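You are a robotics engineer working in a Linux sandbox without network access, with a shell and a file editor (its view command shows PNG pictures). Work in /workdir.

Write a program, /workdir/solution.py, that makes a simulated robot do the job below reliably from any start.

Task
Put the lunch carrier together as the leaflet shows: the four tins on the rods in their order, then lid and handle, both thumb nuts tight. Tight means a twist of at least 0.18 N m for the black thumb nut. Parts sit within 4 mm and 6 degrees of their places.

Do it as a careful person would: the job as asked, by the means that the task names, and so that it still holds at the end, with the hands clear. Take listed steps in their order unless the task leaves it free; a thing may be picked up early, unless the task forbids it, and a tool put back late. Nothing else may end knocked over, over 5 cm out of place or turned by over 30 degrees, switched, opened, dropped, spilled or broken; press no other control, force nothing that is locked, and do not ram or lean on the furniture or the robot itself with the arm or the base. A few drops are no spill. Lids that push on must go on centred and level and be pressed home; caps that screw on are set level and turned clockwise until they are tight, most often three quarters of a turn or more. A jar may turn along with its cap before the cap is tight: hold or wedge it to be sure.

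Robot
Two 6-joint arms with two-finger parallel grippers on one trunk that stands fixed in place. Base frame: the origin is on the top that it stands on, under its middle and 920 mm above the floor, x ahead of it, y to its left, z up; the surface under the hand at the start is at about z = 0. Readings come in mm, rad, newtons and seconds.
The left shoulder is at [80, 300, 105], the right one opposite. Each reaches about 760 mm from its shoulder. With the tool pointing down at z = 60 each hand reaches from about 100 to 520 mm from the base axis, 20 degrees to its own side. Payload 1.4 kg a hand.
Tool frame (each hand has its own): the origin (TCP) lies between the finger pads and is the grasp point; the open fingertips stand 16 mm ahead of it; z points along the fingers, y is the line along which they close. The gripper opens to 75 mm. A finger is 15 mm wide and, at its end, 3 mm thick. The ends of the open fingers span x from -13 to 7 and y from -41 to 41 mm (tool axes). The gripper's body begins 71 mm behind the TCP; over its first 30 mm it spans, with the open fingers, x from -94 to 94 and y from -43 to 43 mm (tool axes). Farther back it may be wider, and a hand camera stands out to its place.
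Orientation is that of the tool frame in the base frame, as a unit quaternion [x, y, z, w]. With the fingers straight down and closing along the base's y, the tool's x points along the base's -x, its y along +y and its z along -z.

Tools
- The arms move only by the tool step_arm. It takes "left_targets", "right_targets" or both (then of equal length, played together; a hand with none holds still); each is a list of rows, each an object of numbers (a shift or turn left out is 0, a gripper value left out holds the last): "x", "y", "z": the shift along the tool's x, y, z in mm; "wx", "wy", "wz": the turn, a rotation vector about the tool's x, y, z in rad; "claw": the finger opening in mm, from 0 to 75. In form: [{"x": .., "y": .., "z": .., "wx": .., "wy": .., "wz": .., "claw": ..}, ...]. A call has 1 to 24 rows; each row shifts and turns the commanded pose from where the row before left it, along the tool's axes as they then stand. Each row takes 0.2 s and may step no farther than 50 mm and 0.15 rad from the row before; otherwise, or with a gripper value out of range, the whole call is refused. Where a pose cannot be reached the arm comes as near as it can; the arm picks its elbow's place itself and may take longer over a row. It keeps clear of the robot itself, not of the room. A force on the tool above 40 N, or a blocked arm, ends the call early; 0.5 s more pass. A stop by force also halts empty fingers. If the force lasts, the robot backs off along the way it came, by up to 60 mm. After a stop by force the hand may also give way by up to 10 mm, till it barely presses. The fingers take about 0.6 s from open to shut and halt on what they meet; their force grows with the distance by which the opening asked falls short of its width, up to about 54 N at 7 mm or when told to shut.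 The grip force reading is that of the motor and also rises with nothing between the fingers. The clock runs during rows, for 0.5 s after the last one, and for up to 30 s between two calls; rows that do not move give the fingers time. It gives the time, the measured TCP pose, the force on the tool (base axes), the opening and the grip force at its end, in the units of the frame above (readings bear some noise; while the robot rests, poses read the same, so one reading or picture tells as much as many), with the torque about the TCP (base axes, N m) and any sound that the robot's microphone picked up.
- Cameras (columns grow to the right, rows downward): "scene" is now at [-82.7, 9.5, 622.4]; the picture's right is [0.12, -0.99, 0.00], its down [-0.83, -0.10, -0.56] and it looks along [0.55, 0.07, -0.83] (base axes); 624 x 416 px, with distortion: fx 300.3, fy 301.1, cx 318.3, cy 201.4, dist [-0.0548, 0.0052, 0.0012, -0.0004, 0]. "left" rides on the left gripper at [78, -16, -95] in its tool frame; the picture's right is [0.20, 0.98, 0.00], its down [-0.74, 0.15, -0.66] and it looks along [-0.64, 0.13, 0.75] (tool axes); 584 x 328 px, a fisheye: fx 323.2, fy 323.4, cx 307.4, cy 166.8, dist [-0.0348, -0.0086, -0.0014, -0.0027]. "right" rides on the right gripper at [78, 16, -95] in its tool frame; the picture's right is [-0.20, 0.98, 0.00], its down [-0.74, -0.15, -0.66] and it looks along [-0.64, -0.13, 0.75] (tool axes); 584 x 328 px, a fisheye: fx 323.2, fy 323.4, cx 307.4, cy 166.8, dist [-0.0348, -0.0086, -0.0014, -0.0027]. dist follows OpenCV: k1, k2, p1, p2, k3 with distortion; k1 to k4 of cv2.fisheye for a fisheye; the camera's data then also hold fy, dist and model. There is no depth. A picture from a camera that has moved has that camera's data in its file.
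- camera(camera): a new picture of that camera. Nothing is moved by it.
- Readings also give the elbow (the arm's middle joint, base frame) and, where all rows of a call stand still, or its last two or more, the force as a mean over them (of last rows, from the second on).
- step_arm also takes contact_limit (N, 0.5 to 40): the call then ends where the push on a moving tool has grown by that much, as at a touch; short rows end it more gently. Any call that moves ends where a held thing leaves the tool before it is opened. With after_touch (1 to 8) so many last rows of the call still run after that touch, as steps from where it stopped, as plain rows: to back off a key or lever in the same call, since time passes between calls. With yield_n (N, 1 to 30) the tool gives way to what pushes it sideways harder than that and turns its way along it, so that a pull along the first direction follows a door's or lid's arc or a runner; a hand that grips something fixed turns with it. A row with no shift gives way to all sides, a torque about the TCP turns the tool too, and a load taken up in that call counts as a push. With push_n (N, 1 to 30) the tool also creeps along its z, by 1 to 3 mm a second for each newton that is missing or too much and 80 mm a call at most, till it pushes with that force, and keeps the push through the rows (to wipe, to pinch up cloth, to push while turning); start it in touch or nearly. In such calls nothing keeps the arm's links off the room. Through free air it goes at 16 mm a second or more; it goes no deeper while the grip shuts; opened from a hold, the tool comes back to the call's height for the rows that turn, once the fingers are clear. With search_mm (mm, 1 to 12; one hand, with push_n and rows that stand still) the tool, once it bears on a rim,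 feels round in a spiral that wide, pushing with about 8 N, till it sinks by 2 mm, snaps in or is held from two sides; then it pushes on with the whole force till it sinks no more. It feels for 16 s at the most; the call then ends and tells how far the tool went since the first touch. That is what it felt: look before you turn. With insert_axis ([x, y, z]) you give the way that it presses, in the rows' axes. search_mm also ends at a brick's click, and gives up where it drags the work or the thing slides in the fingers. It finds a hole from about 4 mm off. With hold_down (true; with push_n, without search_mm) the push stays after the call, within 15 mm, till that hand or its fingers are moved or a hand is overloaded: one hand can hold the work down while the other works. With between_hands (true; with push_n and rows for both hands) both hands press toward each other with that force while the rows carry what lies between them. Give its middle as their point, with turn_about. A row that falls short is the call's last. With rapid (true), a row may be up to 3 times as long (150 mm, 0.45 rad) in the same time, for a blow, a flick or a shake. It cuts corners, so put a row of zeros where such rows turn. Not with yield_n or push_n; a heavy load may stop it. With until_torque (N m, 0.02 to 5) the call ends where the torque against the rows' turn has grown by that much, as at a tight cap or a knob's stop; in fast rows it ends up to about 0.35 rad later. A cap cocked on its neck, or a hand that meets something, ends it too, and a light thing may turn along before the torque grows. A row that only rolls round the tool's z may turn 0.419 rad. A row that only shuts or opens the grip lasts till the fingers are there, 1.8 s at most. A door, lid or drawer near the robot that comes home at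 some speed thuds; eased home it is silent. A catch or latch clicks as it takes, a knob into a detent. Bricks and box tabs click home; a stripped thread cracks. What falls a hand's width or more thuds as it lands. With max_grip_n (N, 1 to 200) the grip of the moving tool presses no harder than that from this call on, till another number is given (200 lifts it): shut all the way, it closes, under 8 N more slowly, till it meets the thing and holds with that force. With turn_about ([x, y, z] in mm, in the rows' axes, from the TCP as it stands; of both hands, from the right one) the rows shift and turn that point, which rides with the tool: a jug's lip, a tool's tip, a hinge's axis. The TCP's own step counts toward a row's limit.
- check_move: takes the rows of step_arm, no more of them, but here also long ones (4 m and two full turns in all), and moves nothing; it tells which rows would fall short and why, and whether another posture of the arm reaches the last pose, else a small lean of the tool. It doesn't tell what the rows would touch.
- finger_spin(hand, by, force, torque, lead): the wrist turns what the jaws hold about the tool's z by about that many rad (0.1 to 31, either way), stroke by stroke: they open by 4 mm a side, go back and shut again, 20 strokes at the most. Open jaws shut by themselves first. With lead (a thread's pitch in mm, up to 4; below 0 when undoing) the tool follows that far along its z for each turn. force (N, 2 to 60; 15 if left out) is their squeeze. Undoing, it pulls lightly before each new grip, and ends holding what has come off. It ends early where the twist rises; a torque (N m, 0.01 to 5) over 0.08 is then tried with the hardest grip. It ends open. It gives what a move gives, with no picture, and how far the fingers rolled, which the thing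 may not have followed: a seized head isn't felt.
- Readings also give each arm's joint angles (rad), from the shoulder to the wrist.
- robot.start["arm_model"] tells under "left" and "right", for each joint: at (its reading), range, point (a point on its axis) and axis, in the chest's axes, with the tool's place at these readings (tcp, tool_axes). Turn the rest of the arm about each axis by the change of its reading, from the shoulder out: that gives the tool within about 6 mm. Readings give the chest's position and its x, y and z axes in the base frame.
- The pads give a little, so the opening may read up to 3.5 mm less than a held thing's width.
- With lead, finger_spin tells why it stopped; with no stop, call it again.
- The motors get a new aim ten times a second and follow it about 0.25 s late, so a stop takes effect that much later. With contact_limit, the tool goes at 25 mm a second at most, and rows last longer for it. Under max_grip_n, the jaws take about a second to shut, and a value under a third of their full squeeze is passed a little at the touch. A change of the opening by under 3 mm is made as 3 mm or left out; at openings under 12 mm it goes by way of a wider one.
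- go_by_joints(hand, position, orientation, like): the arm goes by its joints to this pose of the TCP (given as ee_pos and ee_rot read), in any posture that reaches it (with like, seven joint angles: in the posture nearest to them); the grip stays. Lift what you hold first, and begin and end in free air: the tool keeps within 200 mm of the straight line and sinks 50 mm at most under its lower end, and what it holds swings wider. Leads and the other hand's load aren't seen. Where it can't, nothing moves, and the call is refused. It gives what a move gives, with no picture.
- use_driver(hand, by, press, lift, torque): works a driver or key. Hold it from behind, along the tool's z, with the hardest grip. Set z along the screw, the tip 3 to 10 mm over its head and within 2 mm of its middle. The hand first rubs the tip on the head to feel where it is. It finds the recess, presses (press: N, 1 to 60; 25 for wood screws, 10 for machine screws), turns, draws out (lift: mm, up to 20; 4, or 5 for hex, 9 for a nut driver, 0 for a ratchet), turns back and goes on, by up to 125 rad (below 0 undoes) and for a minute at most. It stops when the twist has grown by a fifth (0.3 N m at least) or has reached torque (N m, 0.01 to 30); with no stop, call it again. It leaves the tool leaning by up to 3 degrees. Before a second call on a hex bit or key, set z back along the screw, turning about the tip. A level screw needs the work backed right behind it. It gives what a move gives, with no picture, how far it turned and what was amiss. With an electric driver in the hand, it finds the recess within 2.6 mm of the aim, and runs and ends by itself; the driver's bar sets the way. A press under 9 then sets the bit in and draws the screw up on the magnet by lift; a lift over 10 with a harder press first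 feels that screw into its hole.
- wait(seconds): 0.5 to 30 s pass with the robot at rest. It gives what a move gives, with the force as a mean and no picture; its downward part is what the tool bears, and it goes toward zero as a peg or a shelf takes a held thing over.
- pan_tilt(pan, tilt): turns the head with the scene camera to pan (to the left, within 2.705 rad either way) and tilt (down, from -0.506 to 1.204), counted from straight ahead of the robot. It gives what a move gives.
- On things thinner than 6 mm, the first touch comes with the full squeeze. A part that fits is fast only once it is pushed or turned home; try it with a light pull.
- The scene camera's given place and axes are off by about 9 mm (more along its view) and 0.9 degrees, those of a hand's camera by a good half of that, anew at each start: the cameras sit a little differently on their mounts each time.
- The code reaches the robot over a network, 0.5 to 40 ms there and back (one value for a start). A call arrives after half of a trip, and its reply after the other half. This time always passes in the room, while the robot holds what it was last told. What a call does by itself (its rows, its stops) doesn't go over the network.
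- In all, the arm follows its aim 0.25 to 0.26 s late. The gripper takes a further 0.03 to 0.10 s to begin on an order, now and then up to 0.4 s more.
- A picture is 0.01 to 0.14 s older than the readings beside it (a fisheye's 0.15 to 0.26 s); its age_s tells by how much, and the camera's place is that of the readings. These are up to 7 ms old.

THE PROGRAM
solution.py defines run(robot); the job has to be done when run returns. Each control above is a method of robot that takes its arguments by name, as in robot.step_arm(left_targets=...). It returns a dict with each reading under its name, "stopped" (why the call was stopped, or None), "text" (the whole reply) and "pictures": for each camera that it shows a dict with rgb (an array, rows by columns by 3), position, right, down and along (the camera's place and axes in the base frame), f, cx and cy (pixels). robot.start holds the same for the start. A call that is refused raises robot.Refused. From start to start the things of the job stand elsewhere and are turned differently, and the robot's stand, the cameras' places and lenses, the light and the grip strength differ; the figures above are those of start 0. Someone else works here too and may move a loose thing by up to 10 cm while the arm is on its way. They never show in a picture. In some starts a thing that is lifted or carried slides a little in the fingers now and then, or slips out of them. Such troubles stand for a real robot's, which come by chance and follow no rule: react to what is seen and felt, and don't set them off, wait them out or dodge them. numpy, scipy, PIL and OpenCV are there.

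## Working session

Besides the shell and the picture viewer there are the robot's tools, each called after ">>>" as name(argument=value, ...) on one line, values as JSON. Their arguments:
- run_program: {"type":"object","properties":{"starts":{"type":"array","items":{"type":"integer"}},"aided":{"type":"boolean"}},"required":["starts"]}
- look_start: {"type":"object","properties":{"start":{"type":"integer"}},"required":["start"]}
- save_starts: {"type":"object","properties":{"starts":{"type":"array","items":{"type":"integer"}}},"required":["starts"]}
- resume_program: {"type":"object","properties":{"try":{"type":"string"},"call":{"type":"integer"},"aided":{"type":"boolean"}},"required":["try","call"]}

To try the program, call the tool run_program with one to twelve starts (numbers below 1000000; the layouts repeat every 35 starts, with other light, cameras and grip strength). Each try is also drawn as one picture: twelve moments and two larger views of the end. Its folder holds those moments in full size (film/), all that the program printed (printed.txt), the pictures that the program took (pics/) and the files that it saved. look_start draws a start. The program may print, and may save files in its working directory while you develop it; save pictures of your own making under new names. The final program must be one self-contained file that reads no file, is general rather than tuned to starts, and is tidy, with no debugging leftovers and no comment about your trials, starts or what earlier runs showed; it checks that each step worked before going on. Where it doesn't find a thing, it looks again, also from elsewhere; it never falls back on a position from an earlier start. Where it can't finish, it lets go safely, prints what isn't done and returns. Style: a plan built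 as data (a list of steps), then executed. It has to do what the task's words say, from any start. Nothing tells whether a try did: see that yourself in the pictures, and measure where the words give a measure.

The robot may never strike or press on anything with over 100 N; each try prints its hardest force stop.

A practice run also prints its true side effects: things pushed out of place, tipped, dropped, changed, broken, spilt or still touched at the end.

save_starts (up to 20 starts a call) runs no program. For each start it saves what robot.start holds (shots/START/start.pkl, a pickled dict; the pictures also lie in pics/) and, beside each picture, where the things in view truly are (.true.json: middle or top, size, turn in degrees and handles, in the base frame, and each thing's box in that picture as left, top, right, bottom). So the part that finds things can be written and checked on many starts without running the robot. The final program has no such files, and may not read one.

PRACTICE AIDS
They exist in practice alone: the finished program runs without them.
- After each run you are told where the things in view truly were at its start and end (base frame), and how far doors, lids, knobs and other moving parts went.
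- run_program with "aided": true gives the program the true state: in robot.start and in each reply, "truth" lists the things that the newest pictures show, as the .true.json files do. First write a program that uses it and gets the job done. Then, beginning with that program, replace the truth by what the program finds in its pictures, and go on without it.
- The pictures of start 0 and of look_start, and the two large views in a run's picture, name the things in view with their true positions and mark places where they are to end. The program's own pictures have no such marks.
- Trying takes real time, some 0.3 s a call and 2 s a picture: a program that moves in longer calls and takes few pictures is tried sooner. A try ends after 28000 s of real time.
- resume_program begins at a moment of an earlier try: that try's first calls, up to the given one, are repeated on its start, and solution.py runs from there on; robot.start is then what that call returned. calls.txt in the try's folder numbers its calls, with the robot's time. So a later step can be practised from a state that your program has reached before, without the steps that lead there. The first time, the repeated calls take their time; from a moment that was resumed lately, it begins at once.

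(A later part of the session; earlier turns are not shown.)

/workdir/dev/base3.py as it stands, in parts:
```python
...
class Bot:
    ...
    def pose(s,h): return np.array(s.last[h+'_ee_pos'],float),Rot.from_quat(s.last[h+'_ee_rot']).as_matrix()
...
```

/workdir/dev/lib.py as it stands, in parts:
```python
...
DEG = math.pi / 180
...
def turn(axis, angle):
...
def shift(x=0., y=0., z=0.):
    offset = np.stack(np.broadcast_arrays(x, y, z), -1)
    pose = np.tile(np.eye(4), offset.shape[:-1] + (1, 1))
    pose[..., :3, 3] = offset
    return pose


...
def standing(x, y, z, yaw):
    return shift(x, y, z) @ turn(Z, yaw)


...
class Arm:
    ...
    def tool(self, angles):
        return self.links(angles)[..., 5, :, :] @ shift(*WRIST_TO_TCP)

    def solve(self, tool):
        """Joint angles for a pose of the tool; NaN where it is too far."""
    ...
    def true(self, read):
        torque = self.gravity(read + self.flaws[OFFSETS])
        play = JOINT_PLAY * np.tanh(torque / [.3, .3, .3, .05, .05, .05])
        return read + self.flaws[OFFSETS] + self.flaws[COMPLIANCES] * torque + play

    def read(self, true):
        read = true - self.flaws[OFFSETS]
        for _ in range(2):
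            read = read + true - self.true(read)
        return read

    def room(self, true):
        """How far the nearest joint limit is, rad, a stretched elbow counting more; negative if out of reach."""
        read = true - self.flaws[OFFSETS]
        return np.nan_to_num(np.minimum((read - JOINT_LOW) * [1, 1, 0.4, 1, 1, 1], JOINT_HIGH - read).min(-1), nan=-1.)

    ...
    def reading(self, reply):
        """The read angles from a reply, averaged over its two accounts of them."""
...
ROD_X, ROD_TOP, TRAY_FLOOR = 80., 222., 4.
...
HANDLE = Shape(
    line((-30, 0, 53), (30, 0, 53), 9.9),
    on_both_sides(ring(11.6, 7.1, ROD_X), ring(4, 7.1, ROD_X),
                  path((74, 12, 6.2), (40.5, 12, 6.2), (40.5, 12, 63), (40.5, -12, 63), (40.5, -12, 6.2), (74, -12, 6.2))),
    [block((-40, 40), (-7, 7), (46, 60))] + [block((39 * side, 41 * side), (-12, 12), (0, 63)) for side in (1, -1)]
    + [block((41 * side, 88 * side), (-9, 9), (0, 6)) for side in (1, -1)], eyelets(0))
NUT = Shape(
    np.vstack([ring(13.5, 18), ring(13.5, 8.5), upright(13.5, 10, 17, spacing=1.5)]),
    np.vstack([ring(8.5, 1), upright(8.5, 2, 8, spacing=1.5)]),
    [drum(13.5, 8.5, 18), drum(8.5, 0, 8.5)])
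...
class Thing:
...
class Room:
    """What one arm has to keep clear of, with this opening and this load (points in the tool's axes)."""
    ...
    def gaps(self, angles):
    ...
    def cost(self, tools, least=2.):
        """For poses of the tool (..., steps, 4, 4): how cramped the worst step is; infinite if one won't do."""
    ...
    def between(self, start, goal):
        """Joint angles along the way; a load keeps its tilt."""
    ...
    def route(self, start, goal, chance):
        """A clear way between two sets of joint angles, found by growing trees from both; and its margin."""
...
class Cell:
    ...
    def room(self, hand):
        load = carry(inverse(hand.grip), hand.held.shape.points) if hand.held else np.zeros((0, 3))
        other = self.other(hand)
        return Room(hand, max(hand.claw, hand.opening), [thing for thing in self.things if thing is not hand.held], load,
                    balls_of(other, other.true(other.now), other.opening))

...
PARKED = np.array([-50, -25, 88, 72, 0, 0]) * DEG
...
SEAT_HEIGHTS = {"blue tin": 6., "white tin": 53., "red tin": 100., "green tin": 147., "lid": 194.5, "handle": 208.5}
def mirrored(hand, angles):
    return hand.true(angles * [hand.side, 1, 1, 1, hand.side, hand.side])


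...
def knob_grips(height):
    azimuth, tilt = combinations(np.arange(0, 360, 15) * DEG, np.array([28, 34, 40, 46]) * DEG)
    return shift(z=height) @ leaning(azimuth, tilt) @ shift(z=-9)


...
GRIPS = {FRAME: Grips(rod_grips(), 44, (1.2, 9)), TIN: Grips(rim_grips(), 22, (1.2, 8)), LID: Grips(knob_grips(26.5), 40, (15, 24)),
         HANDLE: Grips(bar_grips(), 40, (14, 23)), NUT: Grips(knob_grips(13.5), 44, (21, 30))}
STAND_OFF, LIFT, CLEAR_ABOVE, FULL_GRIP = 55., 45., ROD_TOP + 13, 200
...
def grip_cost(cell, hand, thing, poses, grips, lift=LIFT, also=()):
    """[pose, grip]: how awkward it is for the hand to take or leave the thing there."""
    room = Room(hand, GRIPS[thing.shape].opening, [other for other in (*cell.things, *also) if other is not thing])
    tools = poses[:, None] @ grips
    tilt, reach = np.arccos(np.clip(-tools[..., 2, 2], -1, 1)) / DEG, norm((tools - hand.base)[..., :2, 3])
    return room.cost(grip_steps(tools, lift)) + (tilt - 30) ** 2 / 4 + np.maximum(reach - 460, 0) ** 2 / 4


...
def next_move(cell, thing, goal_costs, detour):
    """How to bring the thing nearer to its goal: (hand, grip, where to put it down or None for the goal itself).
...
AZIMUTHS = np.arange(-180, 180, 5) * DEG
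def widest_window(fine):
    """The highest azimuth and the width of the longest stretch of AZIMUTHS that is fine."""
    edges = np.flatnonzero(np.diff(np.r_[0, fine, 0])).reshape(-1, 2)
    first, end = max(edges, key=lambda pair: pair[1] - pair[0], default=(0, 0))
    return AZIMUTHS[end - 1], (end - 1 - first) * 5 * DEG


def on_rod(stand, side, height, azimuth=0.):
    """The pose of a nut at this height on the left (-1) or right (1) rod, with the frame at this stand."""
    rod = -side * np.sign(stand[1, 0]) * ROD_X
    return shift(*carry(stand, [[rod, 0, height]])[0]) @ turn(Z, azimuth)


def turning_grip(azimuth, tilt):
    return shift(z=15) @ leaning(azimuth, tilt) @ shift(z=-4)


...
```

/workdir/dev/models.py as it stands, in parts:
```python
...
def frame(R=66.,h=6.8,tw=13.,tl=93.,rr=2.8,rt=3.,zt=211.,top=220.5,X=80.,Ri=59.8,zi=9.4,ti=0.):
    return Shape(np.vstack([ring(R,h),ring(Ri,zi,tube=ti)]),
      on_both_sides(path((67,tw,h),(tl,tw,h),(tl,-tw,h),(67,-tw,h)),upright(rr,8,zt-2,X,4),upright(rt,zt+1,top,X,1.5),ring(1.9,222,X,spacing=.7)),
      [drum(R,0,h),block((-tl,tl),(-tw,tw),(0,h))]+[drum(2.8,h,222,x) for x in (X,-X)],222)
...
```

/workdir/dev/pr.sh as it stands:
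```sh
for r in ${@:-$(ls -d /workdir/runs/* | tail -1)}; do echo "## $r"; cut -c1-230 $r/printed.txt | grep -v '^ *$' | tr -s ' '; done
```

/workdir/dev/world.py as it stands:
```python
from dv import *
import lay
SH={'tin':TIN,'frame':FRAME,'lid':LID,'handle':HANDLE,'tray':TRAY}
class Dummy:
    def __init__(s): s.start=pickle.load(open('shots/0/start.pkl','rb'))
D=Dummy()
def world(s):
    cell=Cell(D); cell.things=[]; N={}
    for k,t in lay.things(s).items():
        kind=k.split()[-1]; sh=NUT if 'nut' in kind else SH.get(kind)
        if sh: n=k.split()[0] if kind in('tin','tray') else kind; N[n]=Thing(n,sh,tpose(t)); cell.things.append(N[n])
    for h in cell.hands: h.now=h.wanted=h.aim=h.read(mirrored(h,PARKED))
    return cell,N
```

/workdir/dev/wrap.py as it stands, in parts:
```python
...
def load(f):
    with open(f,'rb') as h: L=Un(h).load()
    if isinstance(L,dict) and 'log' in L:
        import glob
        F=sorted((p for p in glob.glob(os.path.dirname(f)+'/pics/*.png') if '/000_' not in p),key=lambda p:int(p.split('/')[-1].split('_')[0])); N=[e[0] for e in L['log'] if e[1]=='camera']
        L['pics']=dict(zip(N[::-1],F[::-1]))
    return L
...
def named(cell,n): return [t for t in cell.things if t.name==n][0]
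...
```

View /tmp/top.png

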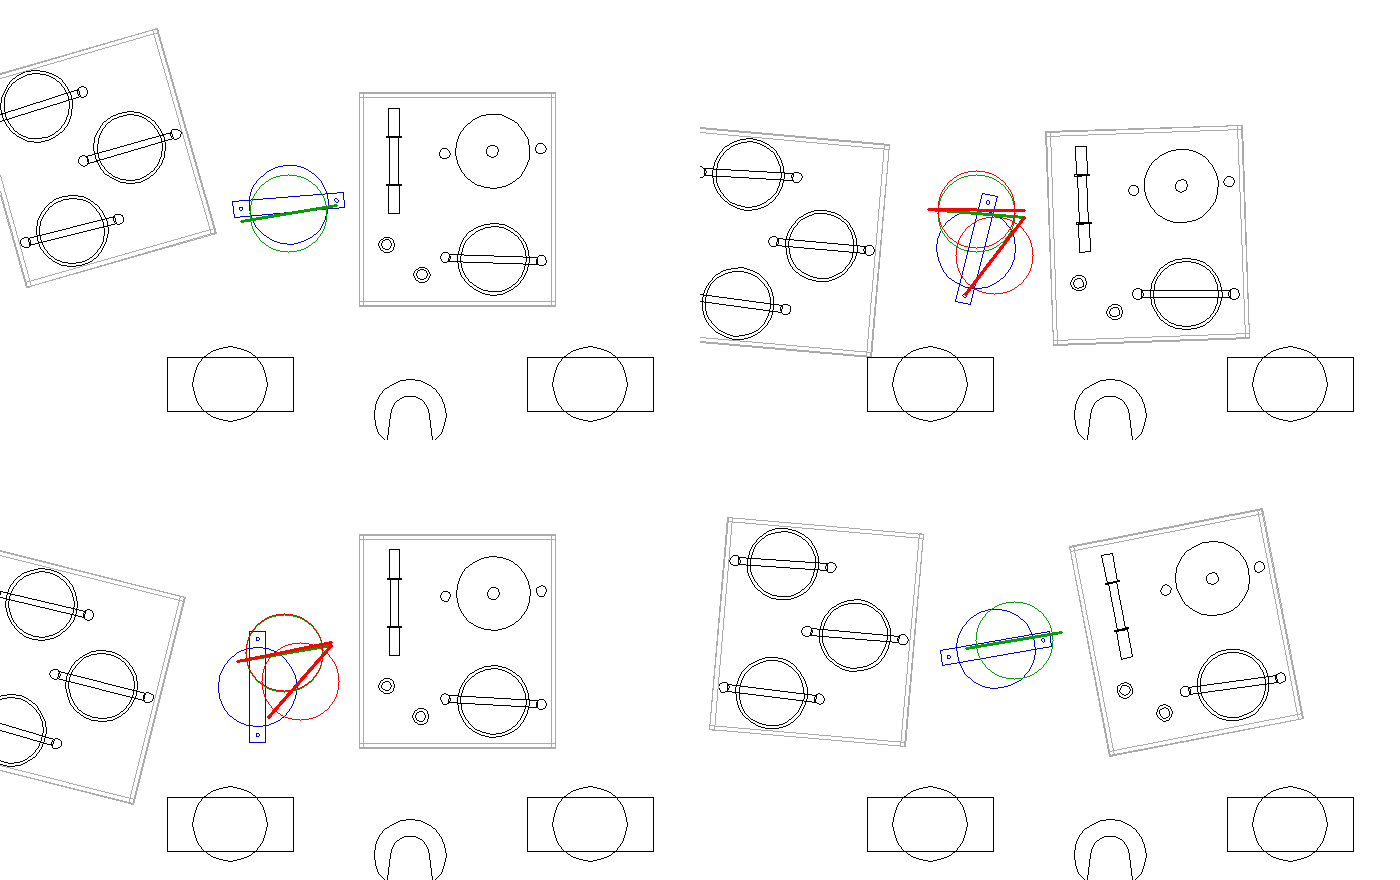

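```bash
cd /workdir && export OMP_NUM_THREADS=1 && cat > dev/cs.py <<'E'
# statistics of catch_thread
from wrap import *
import glob,re
for run in sys.argv[1:]:
    d='/workdir/runs/'+run
    try: L=load(d+'/log.pkl')['log']
    except Exception: continue
    cks=sorted(int(re.findall(r'ck_(\d+)',f)[0]) for f in glob.glob(d+'/ck_*.pkl')); cell=load(d+'/ck_%d.pkl'%cks[-1])
    S=[e for e in L if e[1]=='step_arm']
    for i,(n,name,kw,r,st) in enumerate(S[:-3]):
        for h in cell.hands:
            if st[h.name][4] and 'nut' in st[h.name][4] and kw.get(h.name+'_targets',0)>6:
                P=lambda k:h.tool(h.true(h.reading(S[k][3]))); W=lambda k:h.tool(h.true(S[k][4][h.name][1])); az=lambda T:math.atan2(T[1,2],T[0,2])/DEG
                if 200<P(i)[2,3]<250 and abs(W(i)[2,3]-W(i-1)[2,3]+1.5)<0.3:
                    held=[bool(S[k][4][h.name][4]) for k in range(i,min(i+7,len(S)))]
                    print(run,n,h.name[0],'elbow %3.0f'%(h.reading(r)[2]/DEG),'turn %3.0f'%(az(P(i-1))-az(P(i))),'miss',(P(i-1)-W(i-1))[:3,3].round(1),(P(i)-W(i))[:3,3].round(1),'rise',round(P(i+1)[2,3]-P(i)[2,3],1),'F',np.round(S[i+1][3][h.name+'_force']).astype(int),'OK' if not all(held) else 'no')
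E
python3 dev/cs.py $(cd runs; ls -d 023* 024* 025*)
```

```text
024_start0 806 l elbow  98 turn  45 miss [ 1.6 -1.9  3.4] [ 2.5 -4.1  4.5] rise 7.4 F [-3  1 -5] no
024_start0 822 l elbow  97 turn  44 miss [-0.5  1.3  3.1] [-1.8  0.4  1.8] rise 2.1 F [ -2  -4 -20] OK
024_start0 866 r elbow  55 turn  44 miss [0.2 1.3 2.4] [-1.3  1.1  3.2] rise 10.3 F [-5 -7 -7] no
024_start0 894 r elbow  52 turn  44 miss [-1.6  2.4  2.1] [-0.6  2.   1.8] rise 2.0 F [10  9  4] OK
024_start17 1083 l elbow  94 turn  44 miss [0.5 0.3 2.2] [0.7 0.7 3.3] rise 1.9 F [ -2  -2 -18] OK
024_start17 1123 r elbow  62 turn  42 miss [ 0.4 -0.2  1. ] [ 4.8 -1.6  0.7] rise 2.0 F [ -1 -12 -18] OK
024_start19 1119 l elbow 102 turn  45 miss [0.5 1.2 2.4] [-0.1 -0.2  3.4] rise 1.8 F [  1  -4 -18] OK
024_start19 1156 r elbow  49 turn  34 miss [-0.1  0.3  1.4] [-0.3  1.2  1.7] rise 1.9 F [ -3  -8 -14] OK
024_start20 1026 l elbow  89 turn  35 miss [0.8 0.2 1.4] [ 0.7 -1.3  2.3] rise 1.5 F [ -3  -2 -14] OK
024_start20 1068 l elbow  96 turn  20 miss [-0.4 -0.1  1.5] [-0.6 -0.1  1.6] rise 1.4 F [ -2   0 -12] OK
024_start26 583 l elbow  97 turn  45 miss [0.6 0.6 2. ] [-0.6  0.2  1.9] rise 1.3 F [ -1  -1 -17] OK
024_start26 635 r elbow  81 turn  45 miss [1.3 1.6 3.9] [2.3 1.  2.3] rise 1.9 F [ -2  -4 -14] OK
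024_start31 502 l elbow  84 turn  45 miss [0.5 0.5 1.1] [-0.2 -0.1  1.9] rise 1.8 F [ -4  -5 -18] OK
024_start31 613 r elbow  62 turn  43 miss [0.5 0.  3.3] [-0.5  1.9  1.7] rise 1.8 F [ -2 -11 -17] OK
024_start6 864 l elbow  88 turn  45 miss [ 1.2 -0.8  1.8] [ 0.8 -1.   2.2] rise 2.1 F [ -4  -1 -16] OK
024_start6 903 r elbow  70 turn  45 miss [-0.9 -0.2  1.3] [-0.6 -0.7  1.8] rise 1.9 F [ -3  -5 -15] OK
025_start1 546 l elbow  95 turn  44 miss [0.5 0.5 1.3] [ 0.7 -0.5  2.1] rise 1.9 F [ -1  -4 -16] OK
025_start1 585 r elbow  45 turn  24 miss [1.8 2.6 3.1] [0.8 2.4 4. ] rise 4.2 F [ 0  0 -1] no
025_start1 607 r elbow  49 turn  24 miss [1.2 1.4 3.4] [1.5 2.1 3.7] rise 7.3 F [3 2 2] no
025_start1 630 r elbow  37 turn  24 miss [ 0.2 -0.3  3. ] [-0.2  0.2  3.6] rise 10.5 F [-5 -7 -5] no
025_start10 964 l elbow 104 turn  45 miss [0.4 0.  1.3] [-0.4 -0.4  2.3] rise 1.9 F [  0  -2 -17] OK
025_start10 1006 r elbow  51 turn  44 miss [1.1 1.6 4.3] [1.1 1.9 5.1] rise 9.6 F [-4 -9 -6] no
025_start10 1022 r elbow  52 turn  44 miss [0.1 2.3 4.8] [2.8 1.4 5.4] rise 7.8 F [ 1  0 -1] no
025_start10 1036 r elbow  50 turn  45 miss [-0.1 -0.7  1.2] [-0.1 -0.9  1.9] rise 1.7 F [ -3  -8 -14] OK
025_start12 732 l elbow  98 turn  45 miss [-0.5 -0.7  1.5] [-0.7 -0.8  2.1] rise 2.0 F [ -2  -3 -15] OK
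025_start12 777 r elbow  74 turn  43 miss [0.4 0.  0.9] [-0.6  2.6  2.2] rise 1.0 F [ -1  -9 -14] OK
025_start27 719 l elbow 101 turn  45 miss [0.9 0.9 0.6] [0.8 0.3 1.1] rise 1.6 F [  1  -1 -11] OK
025_start27 762 r elbow  75 turn  45 miss [ 0.  -0.6  1.8] [ 0.5 -0.5  2.7] rise 1.9 F [ -3  -4 -16] OK
025_start33 803 l elbow  98 turn  44 miss [ 1.3 -0.7  3.2] [ 2.2 -0.1  2.3] rise 1.3 F [  1  -1 -16] OK
025_start33 850 r elbow  66 turn  40 miss [ 0.2 -0.6  1.7] [0.5 1.7 1.9] rise 2.1 F [  3  -5 -13] OK
025_start55 1017 l elbow  85 turn  15 miss [0.7 0.1 2.6] [ 0.1 -0.3  2. ] rise 1.9 F [ 3  0 -8] OK
025_start55 1060 l elbow  96 turn  15 miss [0.2 0.8 1.4] [0.6 0.7 1.6] rise 1.6 F [ 1 -2 -7] OK
025_start8 894 l elbow  91 turn  20 miss [-0.5 -0.2  1.3] [-0.6 -1.1  2.1] rise 2.1 F [ -2  -2 -16] OK
025_start8 938 l elbow  94 turn  14 miss [-0.4  0.   0.3] [0.  1.  0.9] rise 1.6 F [ -1   1 -15] OK
```

```bash
cd /workdir && export OMP_NUM_THREADS=1 && cat > dev/t50.py <<'E'
from dry import *
cell,N=world(1); L,R=cell.hands
def W(stand,hand,side,grip,heights,elb=0):
    handle=Thing("handle", HANDLE, stand @ shift(z=SEAT_HEIGHTS["handle"]))
    tools = shift(z=heights) @ (on_rod(stand, side, ROD_TOP, AZIMUTHS) @ grip)[:, None]
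    ok=np.isfinite(Room(hand, GRIPS[NUT].opening, [handle]).cost(tools, 3)); q=hand.solve(tools)
    with np.errstate(invalid='ignore'): ok&=(q[:,0,2]>elb*DEG)
    return round(widest_window(ok)[1]/DEG)
G=knob_grips(13.5)
for y in (160,200,225):
  print('y',y,'  cols yaw 55 65 75 85 95: leftnut(L) / rightnut L,R(elbow>55) / tighten L,R')
  for x in (300,320,340,360,380,400,420):
    row=[]
    for yaw in (55,65,75,85,95):
        s=standing(x,y,0,yaw*DEG)
        row.append('%2d/%2d,%2d/%3d,%3d'%(W(s,L,-1,G[3],[-8,18]),max(W(s,L,1,g,[-8,18]) for g in G[:4]),W(s,R,1,G[3],[-8,18],55),*[max(W(s,h,h.side,turning_grip(0,t*DEG),[-8,-3]) for t in (55,65,75,85)) for h in (L,R)]))
    print(x,' | '.join(row))
E
python3 dev/t50.py
```

```text
y 160   cols yaw 55 65 75 85 95: leftnut(L) / rightnut L,R(elbow>55) / tighten L,R
300 25/30,100/ 35,130 | 30/25,105/ 40,135 | 40/15,100/ 45,130 | 50/ 5,100/ 45,135 | 55/ 0,90/ 35,125
320 25/35,95/ 45,130 | 30/25,100/ 45,130 | 40/20,95/ 45,135 | 50/10,90/ 55,130 | 60/ 0,85/ 65,120
340 25/40,90/ 45,130 | 30/30,90/ 45,135 | 40/20,90/ 50,130 | 50/10,80/ 55,130 | 60/ 5,75/ 65,120
360 25/40,85/ 45,135 | 30/30,80/ 55,130 | 40/25,80/ 60,135 | 50/15,75/ 60,130 | 60/ 5,65/ 70,120
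380 20/45,70/ 45,130 | 30/35,75/ 55,135 | 40/25,65/ 65,135 | 50/15,60/ 70,130 | 60/ 5,50/ 70,115
400 20/45,65/ 45,135 | 30/35,60/ 55,135 | 40/25,60/ 65,130 | 50/15,50/ 70,125 | 60/ 5,35/ 80,115
420 20/45,50/ 45,135 | 30/35,50/ 55,135 | 40/25,40/ 65,135 | 50/15,25/ 75,125 | 60/ 5,-5/ 85,115
y 200   cols yaw 55 65 75 85 95: leftnut(L) / rightnut L,R(elbow>55) / tighten L,R
300 15/35,80/ 30,130 | 20/25,80/ 35,135 | 30/20,75/ 35,135 | 40/10,75/ 40,135 | 45/ 5,70/ 25,125
320 15/40,70/ 35,135 | 25/30,75/ 35,135 | 30/25,70/ 40,130 | 40/15,65/ 45,135 | 50/ 5,55/ 45,125
340 15/45,60/ 35,135 | 25/35,60/ 45,130 | 35/25,60/ 45,135 | 40/15,55/ 50,135 | 50/10,40/ 55,120
360 15/45,50/ 40,135 | 25/35,50/ 45,135 | 35/30,45/ 50,135 | 45/20,40/ 55,130 | 50/10,25/ 60,120
380 15/50,35/ 40,135 | 25/40,35/ 45,135 | 35/30,30/ 55,130 | 45/20,15/ 65,130 | 55/10,-5/ 65,120
400 15/50,10/ 40,130 | 25/40, 0/ 50,135 | 35/30,-5/ 55,135 | 45/20,-5/ 65,130 | 55/15,-5/ 75,115
420 15/55,-5/ 40,130 | 25/45,-5/ 50,135 | 35/35,-5/ 60,135 | 45/25,-5/ 65,125 | 55/15,-5/ 75,115
y 225   cols yaw 55 65 75 85 95: leftnut(L) / rightnut L,R(elbow>55) / tighten L,R
300 10/35,55/ 30,135 | 15/30,60/ 30,130 | 25/20,55/ 30,135 | 30/15,55/ 40,135 | 40/ 5,45/ 25,125
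320 10/40,50/ 30,130 | 20/35,45/ 30,135 | 25/25,45/ 35,135 | 35/20,40/ 40,135 | 45/10,25/ 45,125
340 10/45,35/ 30,135 | 20/35,35/ 40,135 | 30/30,30/ 40,130 | 35/20,15/ 45,135 | 45/10,-5/ 50,125
360 10/50, 5/ 35,130 | 20/40,10/ 40,130 | 30/30,-5/ 50,135 | 40/25,-5/ 50,130 | 50/15,-5/ 55,120
380 10/55,-5/ 35,130 | 20/45,-5/ 45,135 | 30/35,-5/ 50,130 | 40/25,-5/ 60,130 | 50/15,-5/ 60,120
400 10/55,-5/ 35,130 | 20/45,-5/ 45,130 | 30/35,-5/ 55,130 | 40/25,-5/ 60,130 | 50/15,-5/ 70,120
420 10/55,-5/ 35,130 | 20/45,-5/ 45,130 | 30/35,-5/ 55,125 | 40/25,-5/ 65,125 | 50/15,-5/ 70,115
```

```bash
cd /workdir && export OMP_NUM_THREADS=1 && for r in 025_start1 025_start8 025_start10; do bash dev/pr.sh runs/$r | grep -B3 -A3 "no clear way" | cut -c1-150; bash dev/pr.sh runs/$r | grep "handle (" | cut -c1-70 | tail -n +3 | head -8; done; ls runs/025_start1/*.pkl; cat dev/dry3.py
```

```text
== checkpoint 368 put the lid on the rods t=834 real=1245 cpu=215 mem=642
 fit#39 [370] handle (444.8 30.2 3.0 yaw 0.69 tilt 0.16) moved [-0.1 -0.1 0.1] [ 4.5 1.7 -1.1] sup 0.62 0.62 0.62 
 fit#40 [373] handle (445.5 30.1 3.1 yaw 0.49 tilt 0.16) moved [ 0.1 0.3 -0.2] [ 0.6 -0.1 0.4] sup 0.72 0.69 0.70 
Could not put the handle on the rods: no clear way for the left arm
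 fit#41 [387] handle (445.0 29.6 3.8 yaw 0.05 tilt 0.30) moved [-0. -0.3 -0.9] [-0.9 -1.5 0.6] sup 0.68 0.69 0.68 
 fit#42 [389] handle (445.5 29.6 3.9 yaw 0.12 tilt 0.45) moved [ 0. -0.1 0.1] [ 0.4 0. -0.2] sup 0.69 0.70 0.70 
 fit#43 [456] lid (369.0 203.9 195.0 yaw 94.95 tilt 0.48) moved [ 0. 0. -0.2] [-0.8 -1.3 -1.3] sup 0.74 0.67 0.71 
 fit#41 [387] handle (445.0 29.6 3.8 yaw 0.05 tilt 0.30) moved [-0. -0
 fit#42 [389] handle (445.5 29.6 3.9 yaw 0.12 tilt 0.45) moved [ 0. -0
 fit#44 [456] handle (442.1 30.5 3.4 yaw 0.32 tilt 0.47) moved [-0. -0
 fit#49 [459] handle (445.2 31.3 3.8 yaw 0.08 tilt 0.09) moved [ 0.1 0
 fit#50 [462] handle (445.7 31.5 4.6 yaw -0.06 tilt 0.07) moved [-0.1 
 fit#51 [480] handle (369.3 205.3 238.9 yaw -86.01 tilt 1.26) moved [ 
 fit#52 [490] handle (368.2 205.2 231.3 yaw -84.16 tilt 0.11) moved [0
 fit#53 [501] handle (366.8 202.7 214.3 yaw -85.13 tilt 0.22) moved [0
== checkpoint 596 put the lid on the rods t=1402 real=1873 cpu=317 mem=606
 fit#73 [598] handle (379.5 48.1 4.5 yaw 1.93 tilt 0.25) moved [0.2 0.2 0.6] [ 0.2 -1.3 0.2] sup 0.75 0.69 0.71 
 fit#74 [601] handle (379.9 49.0 4.6 yaw 2.03 tilt 0.41) moved [0. 0.1 0.1] [0.4 0.8 0.1] sup 0.78 0.69 0.71 
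Could not put the handle on the rods: no clear way for the left arm
 fit#75 [617] handle (381.1 48.1 5.5 yaw 2.37 tilt 0.23) moved [0.2 0.1 0.2] [-0.8 -1.9 0.7] sup 0.66 0.74 0.71 
 fit#76 [619] handle (380.5 47.9 5.5 yaw 2.28 tilt 0.44) moved [ 0.1 0.1 -0.1] [-0.5 -0.2 -0.2] sup 0.75 0.74 0.75 
 fit#77 [686] lid (357.1 251.3 194.7 yaw -94.53 tilt 0.50) moved [ 0. 0. -0.1] [ 0.3 -0.9 0.3] sup 0.76 0.56 0.67 
 fit#73 [598] handle (379.5 48.1 4.5 yaw 1.93 tilt 0.25) moved [0.2 0.
 fit#74 [601] handle (379.9 49.0 4.6 yaw 2.03 tilt 0.41) moved [0. 0.1
 fit#75 [617] handle (381.1 48.1 5.5 yaw 2.37 tilt 0.23) moved [0.2 0.
 fit#76 [619] handle (380.5 47.9 5.5 yaw 2.28 tilt 0.44) moved [ 0.1 0
 fit#78 [686] handle (380.5 48.7 4.0 yaw 1.81 tilt 0.46) moved [-0. -0
 fit#83 [689] handle (382.9 49.4 3.3 yaw 1.58 tilt 0.28) moved [ 0.3 -
 fit#84 [692] handle (383.7 49.0 3.4 yaw 1.48 tilt 0.39) moved [ 0.1 -
 fit#85 [707] handle (303.3 -25.0 4.1 yaw 22.40 tilt 0.02) moved [ 0. 
== checkpoint 719 put the lid on the rods t=1545 real=1949 cpu=269 mem=651
 fit#81 [721] handle (455.2 13.2 3.0 yaw -0.20 tilt 0.07) moved [-0. -0.1 0.2] [ 4.2 1.3 -0.8] sup 0.46 0.76 0.66 
 fit#82 [724] handle (455.4 12.8 3.2 yaw -0.33 tilt 0.22) moved [ 0. -0.1 -0.1] [ 0.1 -0.5 0.4] sup 0.55 0.76 0.69 
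Could not put the handle on the rods: no clear way for the left arm
 fit#83 [739] handle (452.7 11.9 3.9 yaw -1.86 tilt 0.14) moved [-0. -0.1 -0.6] [-1.1 0.4 0.2] sup 0.63 0.63 0.63 
 fit#84 [741] handle (452.8 11.7 3.8 yaw -1.81 tilt 0.26) moved [-0. -0.1 0. ] [ 0.1 -0.2 -0.2] sup 0.59 0.71 0.67 
 fit#85 [808] lid (343.8 191.7 194.8 yaw -78.14 tilt 0.38) moved [0. 0. 0.3] [-0.3 -0.5 -0.4] sup 0.73 0.64 0.70 
 fit#81 [721] handle (455.2 13.2 3.0 yaw -0.20 tilt 0.07) moved [-0. -
 fit#82 [724] handle (455.4 12.8 3.2 yaw -0.33 tilt 0.22) moved [ 0. -
 fit#83 [739] handle (452.7 11.9 3.9 yaw -1.86 tilt 0.14) moved [-0. -
 fit#84 [741] handle (452.8 11.7 3.8 yaw -1.81 tilt 0.26) moved [-0. -
 fit#86 [808] handle (449.9 11.8 3.5 yaw -1.64 tilt 0.27) moved [-0. -
 fit#91 [811] handle (451.9 12.4 3.5 yaw -1.48 tilt 0.38) moved [0.4 0
 fit#92 [814] handle (453.6 12.1 3.2 yaw -1.87 tilt 0.45) moved [-0. -
 fit#93 [828] handle (276.7 -100.3 4.4 yaw 67.30 tilt 0.28) moved [-0.
runs/025_start1/ck_124.pkl
runs/025_start1/ck_185.pkl
runs/025_start1/ck_241.pkl
runs/025_start1/ck_296.pkl
runs/025_start1/ck_368.pkl
runs/025_start1/ck_511.pkl
runs/025_start1/ck_552.pkl
runs/025_start1/ck_635.pkl
runs/025_start1/ck_65.pkl
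runs/025_start1/log.pkl
# dry run with the plan's retries
from dry import *
def dry3(s):
    cell,N=world(s); Stat.rows=Stat.calls=Stat.pics=0; Stat.log=[]; t0=time.time(); D.Refused=KeyError
    for t in cell.things: t.name=NAMES.get(t.name,t.name)
    cell.frame=N['frame']
    for h in cell.hands: h.claw=h.opening=20; snap(cell,h)
    lib.print=lambda *a: Stat.log.append('<'+' '.join(map(str,a))+'>') if a[0]!='Done:' else None
    def nuts(cell): T=go_to_nuts(cell); Stat.log+=['W%d'%(T[0].width/DEG+.5)]
    for step in PLAN[1:-2]+[('nuts',nuts),PLAN[-1]]:
        if not carry_out(cell,*step): Stat.log.append('FAIL'); break
    print(s,cell.frame.pose[:2,3].round().astype(int),' '.join(Stat.log),'| %ds robot %ds cpu'%(Stat.rows*.2+Stat.calls*.5,time.time()-t0),flush=True)
for s in sys.argv[1:]: dry3(int(s))
```

```bash
cd /workdir && export OMP_NUM_THREADS=1 && cat > dev/t51.py <<'E'
from wrap import *
for run,ck in (('025_start1',368),('025_start8',596),('025_start10',719)):
    cell=load('/workdir/runs/%s/ck_%d.pkl'%(run,ck)); part=cell.named('handle'); frame=cell.frame; height=SEAT_HEIGHTS['handle']
    for h in cell.hands: h.now=h.wanted=h.read(mirrored(h,PARKED))
    seats, grips, rise = shift(z=height) @ turn(Z, [0, math.pi]), GRIPS[part.shape].poses, CLEAR_ABOVE - height
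    costs = {hand: grip_cost(cell, hand, part, frame.pose @ seats, grips, rise).min(0) for hand in cell.hands}
    hand,grip,place=next_move(cell,part,costs,400)
    seat = seats[grip_cost(cell, hand, part, frame.pose @ seats, grip[None], rise).argmin()]
    a=hand.solve(shift(z=LIFT)@part.pose@grip); b=hand.solve(frame.pose @ shift(z=rise) @ seat @ grip)
    hand.held,hand.grip,hand.claw,hand.opening=part,grip,0,19; room=cell.room(hand)
    print(run,hand.name,place,a/DEG,b/DEG,room.gaps(np.array([a,b])).min(1),hand.room(np.array([a,b]))/DEG)
    w=room.between(a,b); print((hand.room(w)/DEG).round()[::5]); 
    for k in range(3):
        t=time.time()
        try: w,m=room.route(a,b,np.random.default_rng(k)); print('ok',m,len(w),round(time.time()-t))
        except NoWay: print('none',round(time.time()-t))
E
python3 dev/t51.py
```

```text
025_start1 left [[  0.92  -0.38   0.   405.  ]
 [  0.38   0.92   0.   500.  ]
 [  0.     0.     1.     4.  ]
 [  0.     0.     0.     1.  ]] [-36.54  21.95  86.66  42.38   9.89 -37.38] [ -27.39     nan     nan     nan   29.66 -127.25] [23.35   nan] [ 25.23 -57.3 ]Traceback (most recent call last):
  File "/workdir/dev/t51.py", line 12, in <module>
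    w=room.between(a,b); print((hand.room(w)/DEG).round()[::5]);
  File "/workdir/dev/lib.py", line 918, in between
    count = 2 + int(np.abs(goal - start) @ JOINT_REACH / 10)
                ~~~^^^^^^^^^^^^^^^^^^^^^^^^^^^^^^^^^^^^^^^^^
ValueError: cannot convert float NaN to integer
```

```bash
cd /workdir && export OMP_NUM_THREADS=1 && sed -i 's|b=hand.solve(frame.pose @ shift(z=rise) @ seat @ grip)|b=hand.solve(frame.pose @ shift(z=rise) @ seat @ grip if place is None else shift(z=LIFT)@place@grip)|; s|print(run,hand.name,place,|print(run,hand.name,place is not None and ps(place),|' dev/t51.py && python3 dev/t51.py
```

```text
025_start1 left (405.0 500.0 4.0 yaw 22.50 tilt 0.00) [-36.54  21.95  86.66  42.38   9.89 -37.38] [ 36.54  10.84 100.77  41.6  -15.02   7.76] [23.35 30.31] [25.23 30.87]
[25. 26. 26. 27. 28. 28. 28. 29. 29. 29. 30. 30. 30. 30. 31. 31. 31. 31.]
none 34
none 35
none 35
025_start8 left (280.0 575.0 4.0 yaw 0.00 tilt 0.00) [-43.88  15.17  93.13  50.27  20.53 -41.25] [ 58.66   5.7  103.21  54.61 -24.61  55.1 ] [24.91 28.32] [27.63 31.67]
[28. 29. 29. 30. 31. 32. 32. 33. 33. 34. 34. 34. 34. 35. 35. 35. 35. 34. 34. 34. 34. 33. 33. 33. 32. 32.]
none 36
none 37
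ok 11 222 22
025_start10 left (405.0 475.0 4.0 yaw 0.00 tilt 0.00) [-36.96  28.18  78.4   44.64   9.63 -36.79] [ 34.13  14.35  95.82  49.79 -23.09  27.26] [18.14 28.85] [21.81 28.78]
[22. 23. 24. 25. 25. 26. 26. 27. 27. 28. 28. 28. 29. 29. 29. 29. 29. 29. 29. 29.]
none 33
none 33
none 34
```

```bash
cd /workdir && export OMP_NUM_THREADS=1 && cp -r src bak/src_c9a && cat dev/sv.py dev/ed.py; sed -n 1,20p dev/nutexp.py
```

```text
# rebuild survey shots of a run and replay the survey
from wrap import *
from dv import zoom,sheet,overlay
import glob,resource
def rebuild(run,a,b,hands=None):
    L=load(f'runs/{run}/log.pkl')['log']; last=None; shots=[]; T={}
    F=sorted((f for f in glob.glob(f'runs/{run}/pics/*.png') if '/000_' not in f),key=lambda f:int(f.split('/')[-1].split('_')[0])); F=dict(zip([e[0] for e in L if e[1]=='camera'],F))
    for n,name,kw,r,st in L:
        if 'left_ee_pos' in r: last=r
        if hands is None and last: hands=[Hand(x,last) for x in('left','right')]
        if name=='camera' and a<=n<=b:
            f=F[n]; j=json.load(open(f[:-3]+'json')); j['rgb']=cv2.imread(f)[:,:,::-1]
            h=hands[kw['camera']=='right']; shots.append(Shot(h,{e:(e.reading(last),last[e.name+'_opening']) for e in hands},j))
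            for t in r.get('truth') or []: T[t['name']]=t
    return hands,shots,T
def rss(): return resource.getrusage(resource.RUSAGE_SELF).ru_maxrss//1024
if __name__=='__main__':
    run,a,b=sys.argv[1],int(sys.argv[2]),int(sys.argv[3]); hands,shots,T=rebuild(run,a,b); print(len(shots),rss()); t0=time.process_time()
    calibration=Calibration(hands,shots); print('cal',time.process_time()-t0,rss()); rims=tin_rims(shots); calibration.anchor({rim:standing_spread(8) for rim in rims},rims); print('rims',time.process_time()-t0,rss())
    plan,known=GroundPlan(shots,WORK_AREA),[]
    for name,shape in PARTS+[("tray",TRAY)]*2:
        thing=Thing(name,shape,np.eye(4)); ok=identify(plan,thing,[0 if shape in(FRAME,TRAY) else TRAY_FLOOR],known)
        if ok: known.append(thing)
        print(name,ok,ps(thing.pose),'%.0f s %d MB'%(time.process_time()-t0,rss()))
    ims=[]
    for k,t in T.items():
        if 'nut' in k:
            n=Thing('nut',NUT,standing(*t['centre'][:2],4,0)); others=[x for x in known if norm((x.pose-n.pose)[:2,3])>10]+[n]; S=best_shots(shots,n,others,8); fit(S,{n:standing_spread(3)},others,(6,3)); print(k,t['centre'],len(S),n.support); ims+=[zoom(s,n,others,150) for s in S]
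    print([g[:2,3] for g in plan.guesses(NUT,4,12,[k for k in known if k.shape not in(TRAY,NUT)])]); sheet(ims,8)
def sub(f,a,b,n=1):
    f='/workdir/'+f; s=open(f).read(); assert s.count(a)>=1,(f,a); open(f,'w').write(s.replace(a,b) if n==0 else s.replace(a,b,n))
def cut(f,a,b,new):
    f='/workdir/'+f; s=open(f).read(); i=s.index(a); j=s.index(b,i) if b else len(s); open(f,'w').write(s[:i]+new+s[j:])
from wrap import *
import re
def start_no(): 
    m=re.findall(r'start(\d+)',os.getcwd()); return int(m[-1]) if m else 0
def hook(R):
    rg,st,gt,tw=lib.regrip,lib.stroke,lib.go_to_nuts,Turner.twist; rec={}
    def truth(): return ' '.join('(%.0f %.0f %.0f y%.0f t%.0f)'%(*t['centre'],t['yaw'],t['tilt']) for t in sorted(R.nuts.values(),key=lambda t:-t['centre'][1]))
    def twist(t):
        v=tw(t); rec.setdefault(t.hand.name[0],[]).append('%d:%d'%(round(t.turned(t.hand.where())/DEG),round(100*v))); return v
    def regrip(cell,T):
        rg(cell,T)
        print('  G [%d]'%R.n,' | '.join('%s left%.2f b%.1f off%s o%.1f'%(t.hand.name[0],t.turns_left(),t.beyond,(t.place-t.home)[:2,3].round(1),t.hand.opening) for t in T),'yaw %.1f'%(yaw_of(cell.frame.pose)/DEG%180),'TRUE',truth())
    def stroke(cell,T,hands,limit,*a):
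        cell.T=T; rec.clear()
        if min(t.turns_left() for t in T)<0.3: R.ck('stroke')
        r=st(cell,T,hands,limit,*a); print('  S [%d] lim %.2f'%(R.n,limit),' | '.join(k+' '+' '.join(v) for k,v in sorted(rec.items())),'-> loose',[h.name[0] for h in r]); return r
    def go(cell):
        T=gt(cell); print('turners',[(t.hand.name,round(t.tilt/DEG),round(t.first/DEG),round(t.width/DEG)) for t in T]); return T
    lib.regrip,lib.stroke,lib.go_to_nuts,Turner.twist=regrip,stroke,go,twist
def whole(R,cell,first=0):
```

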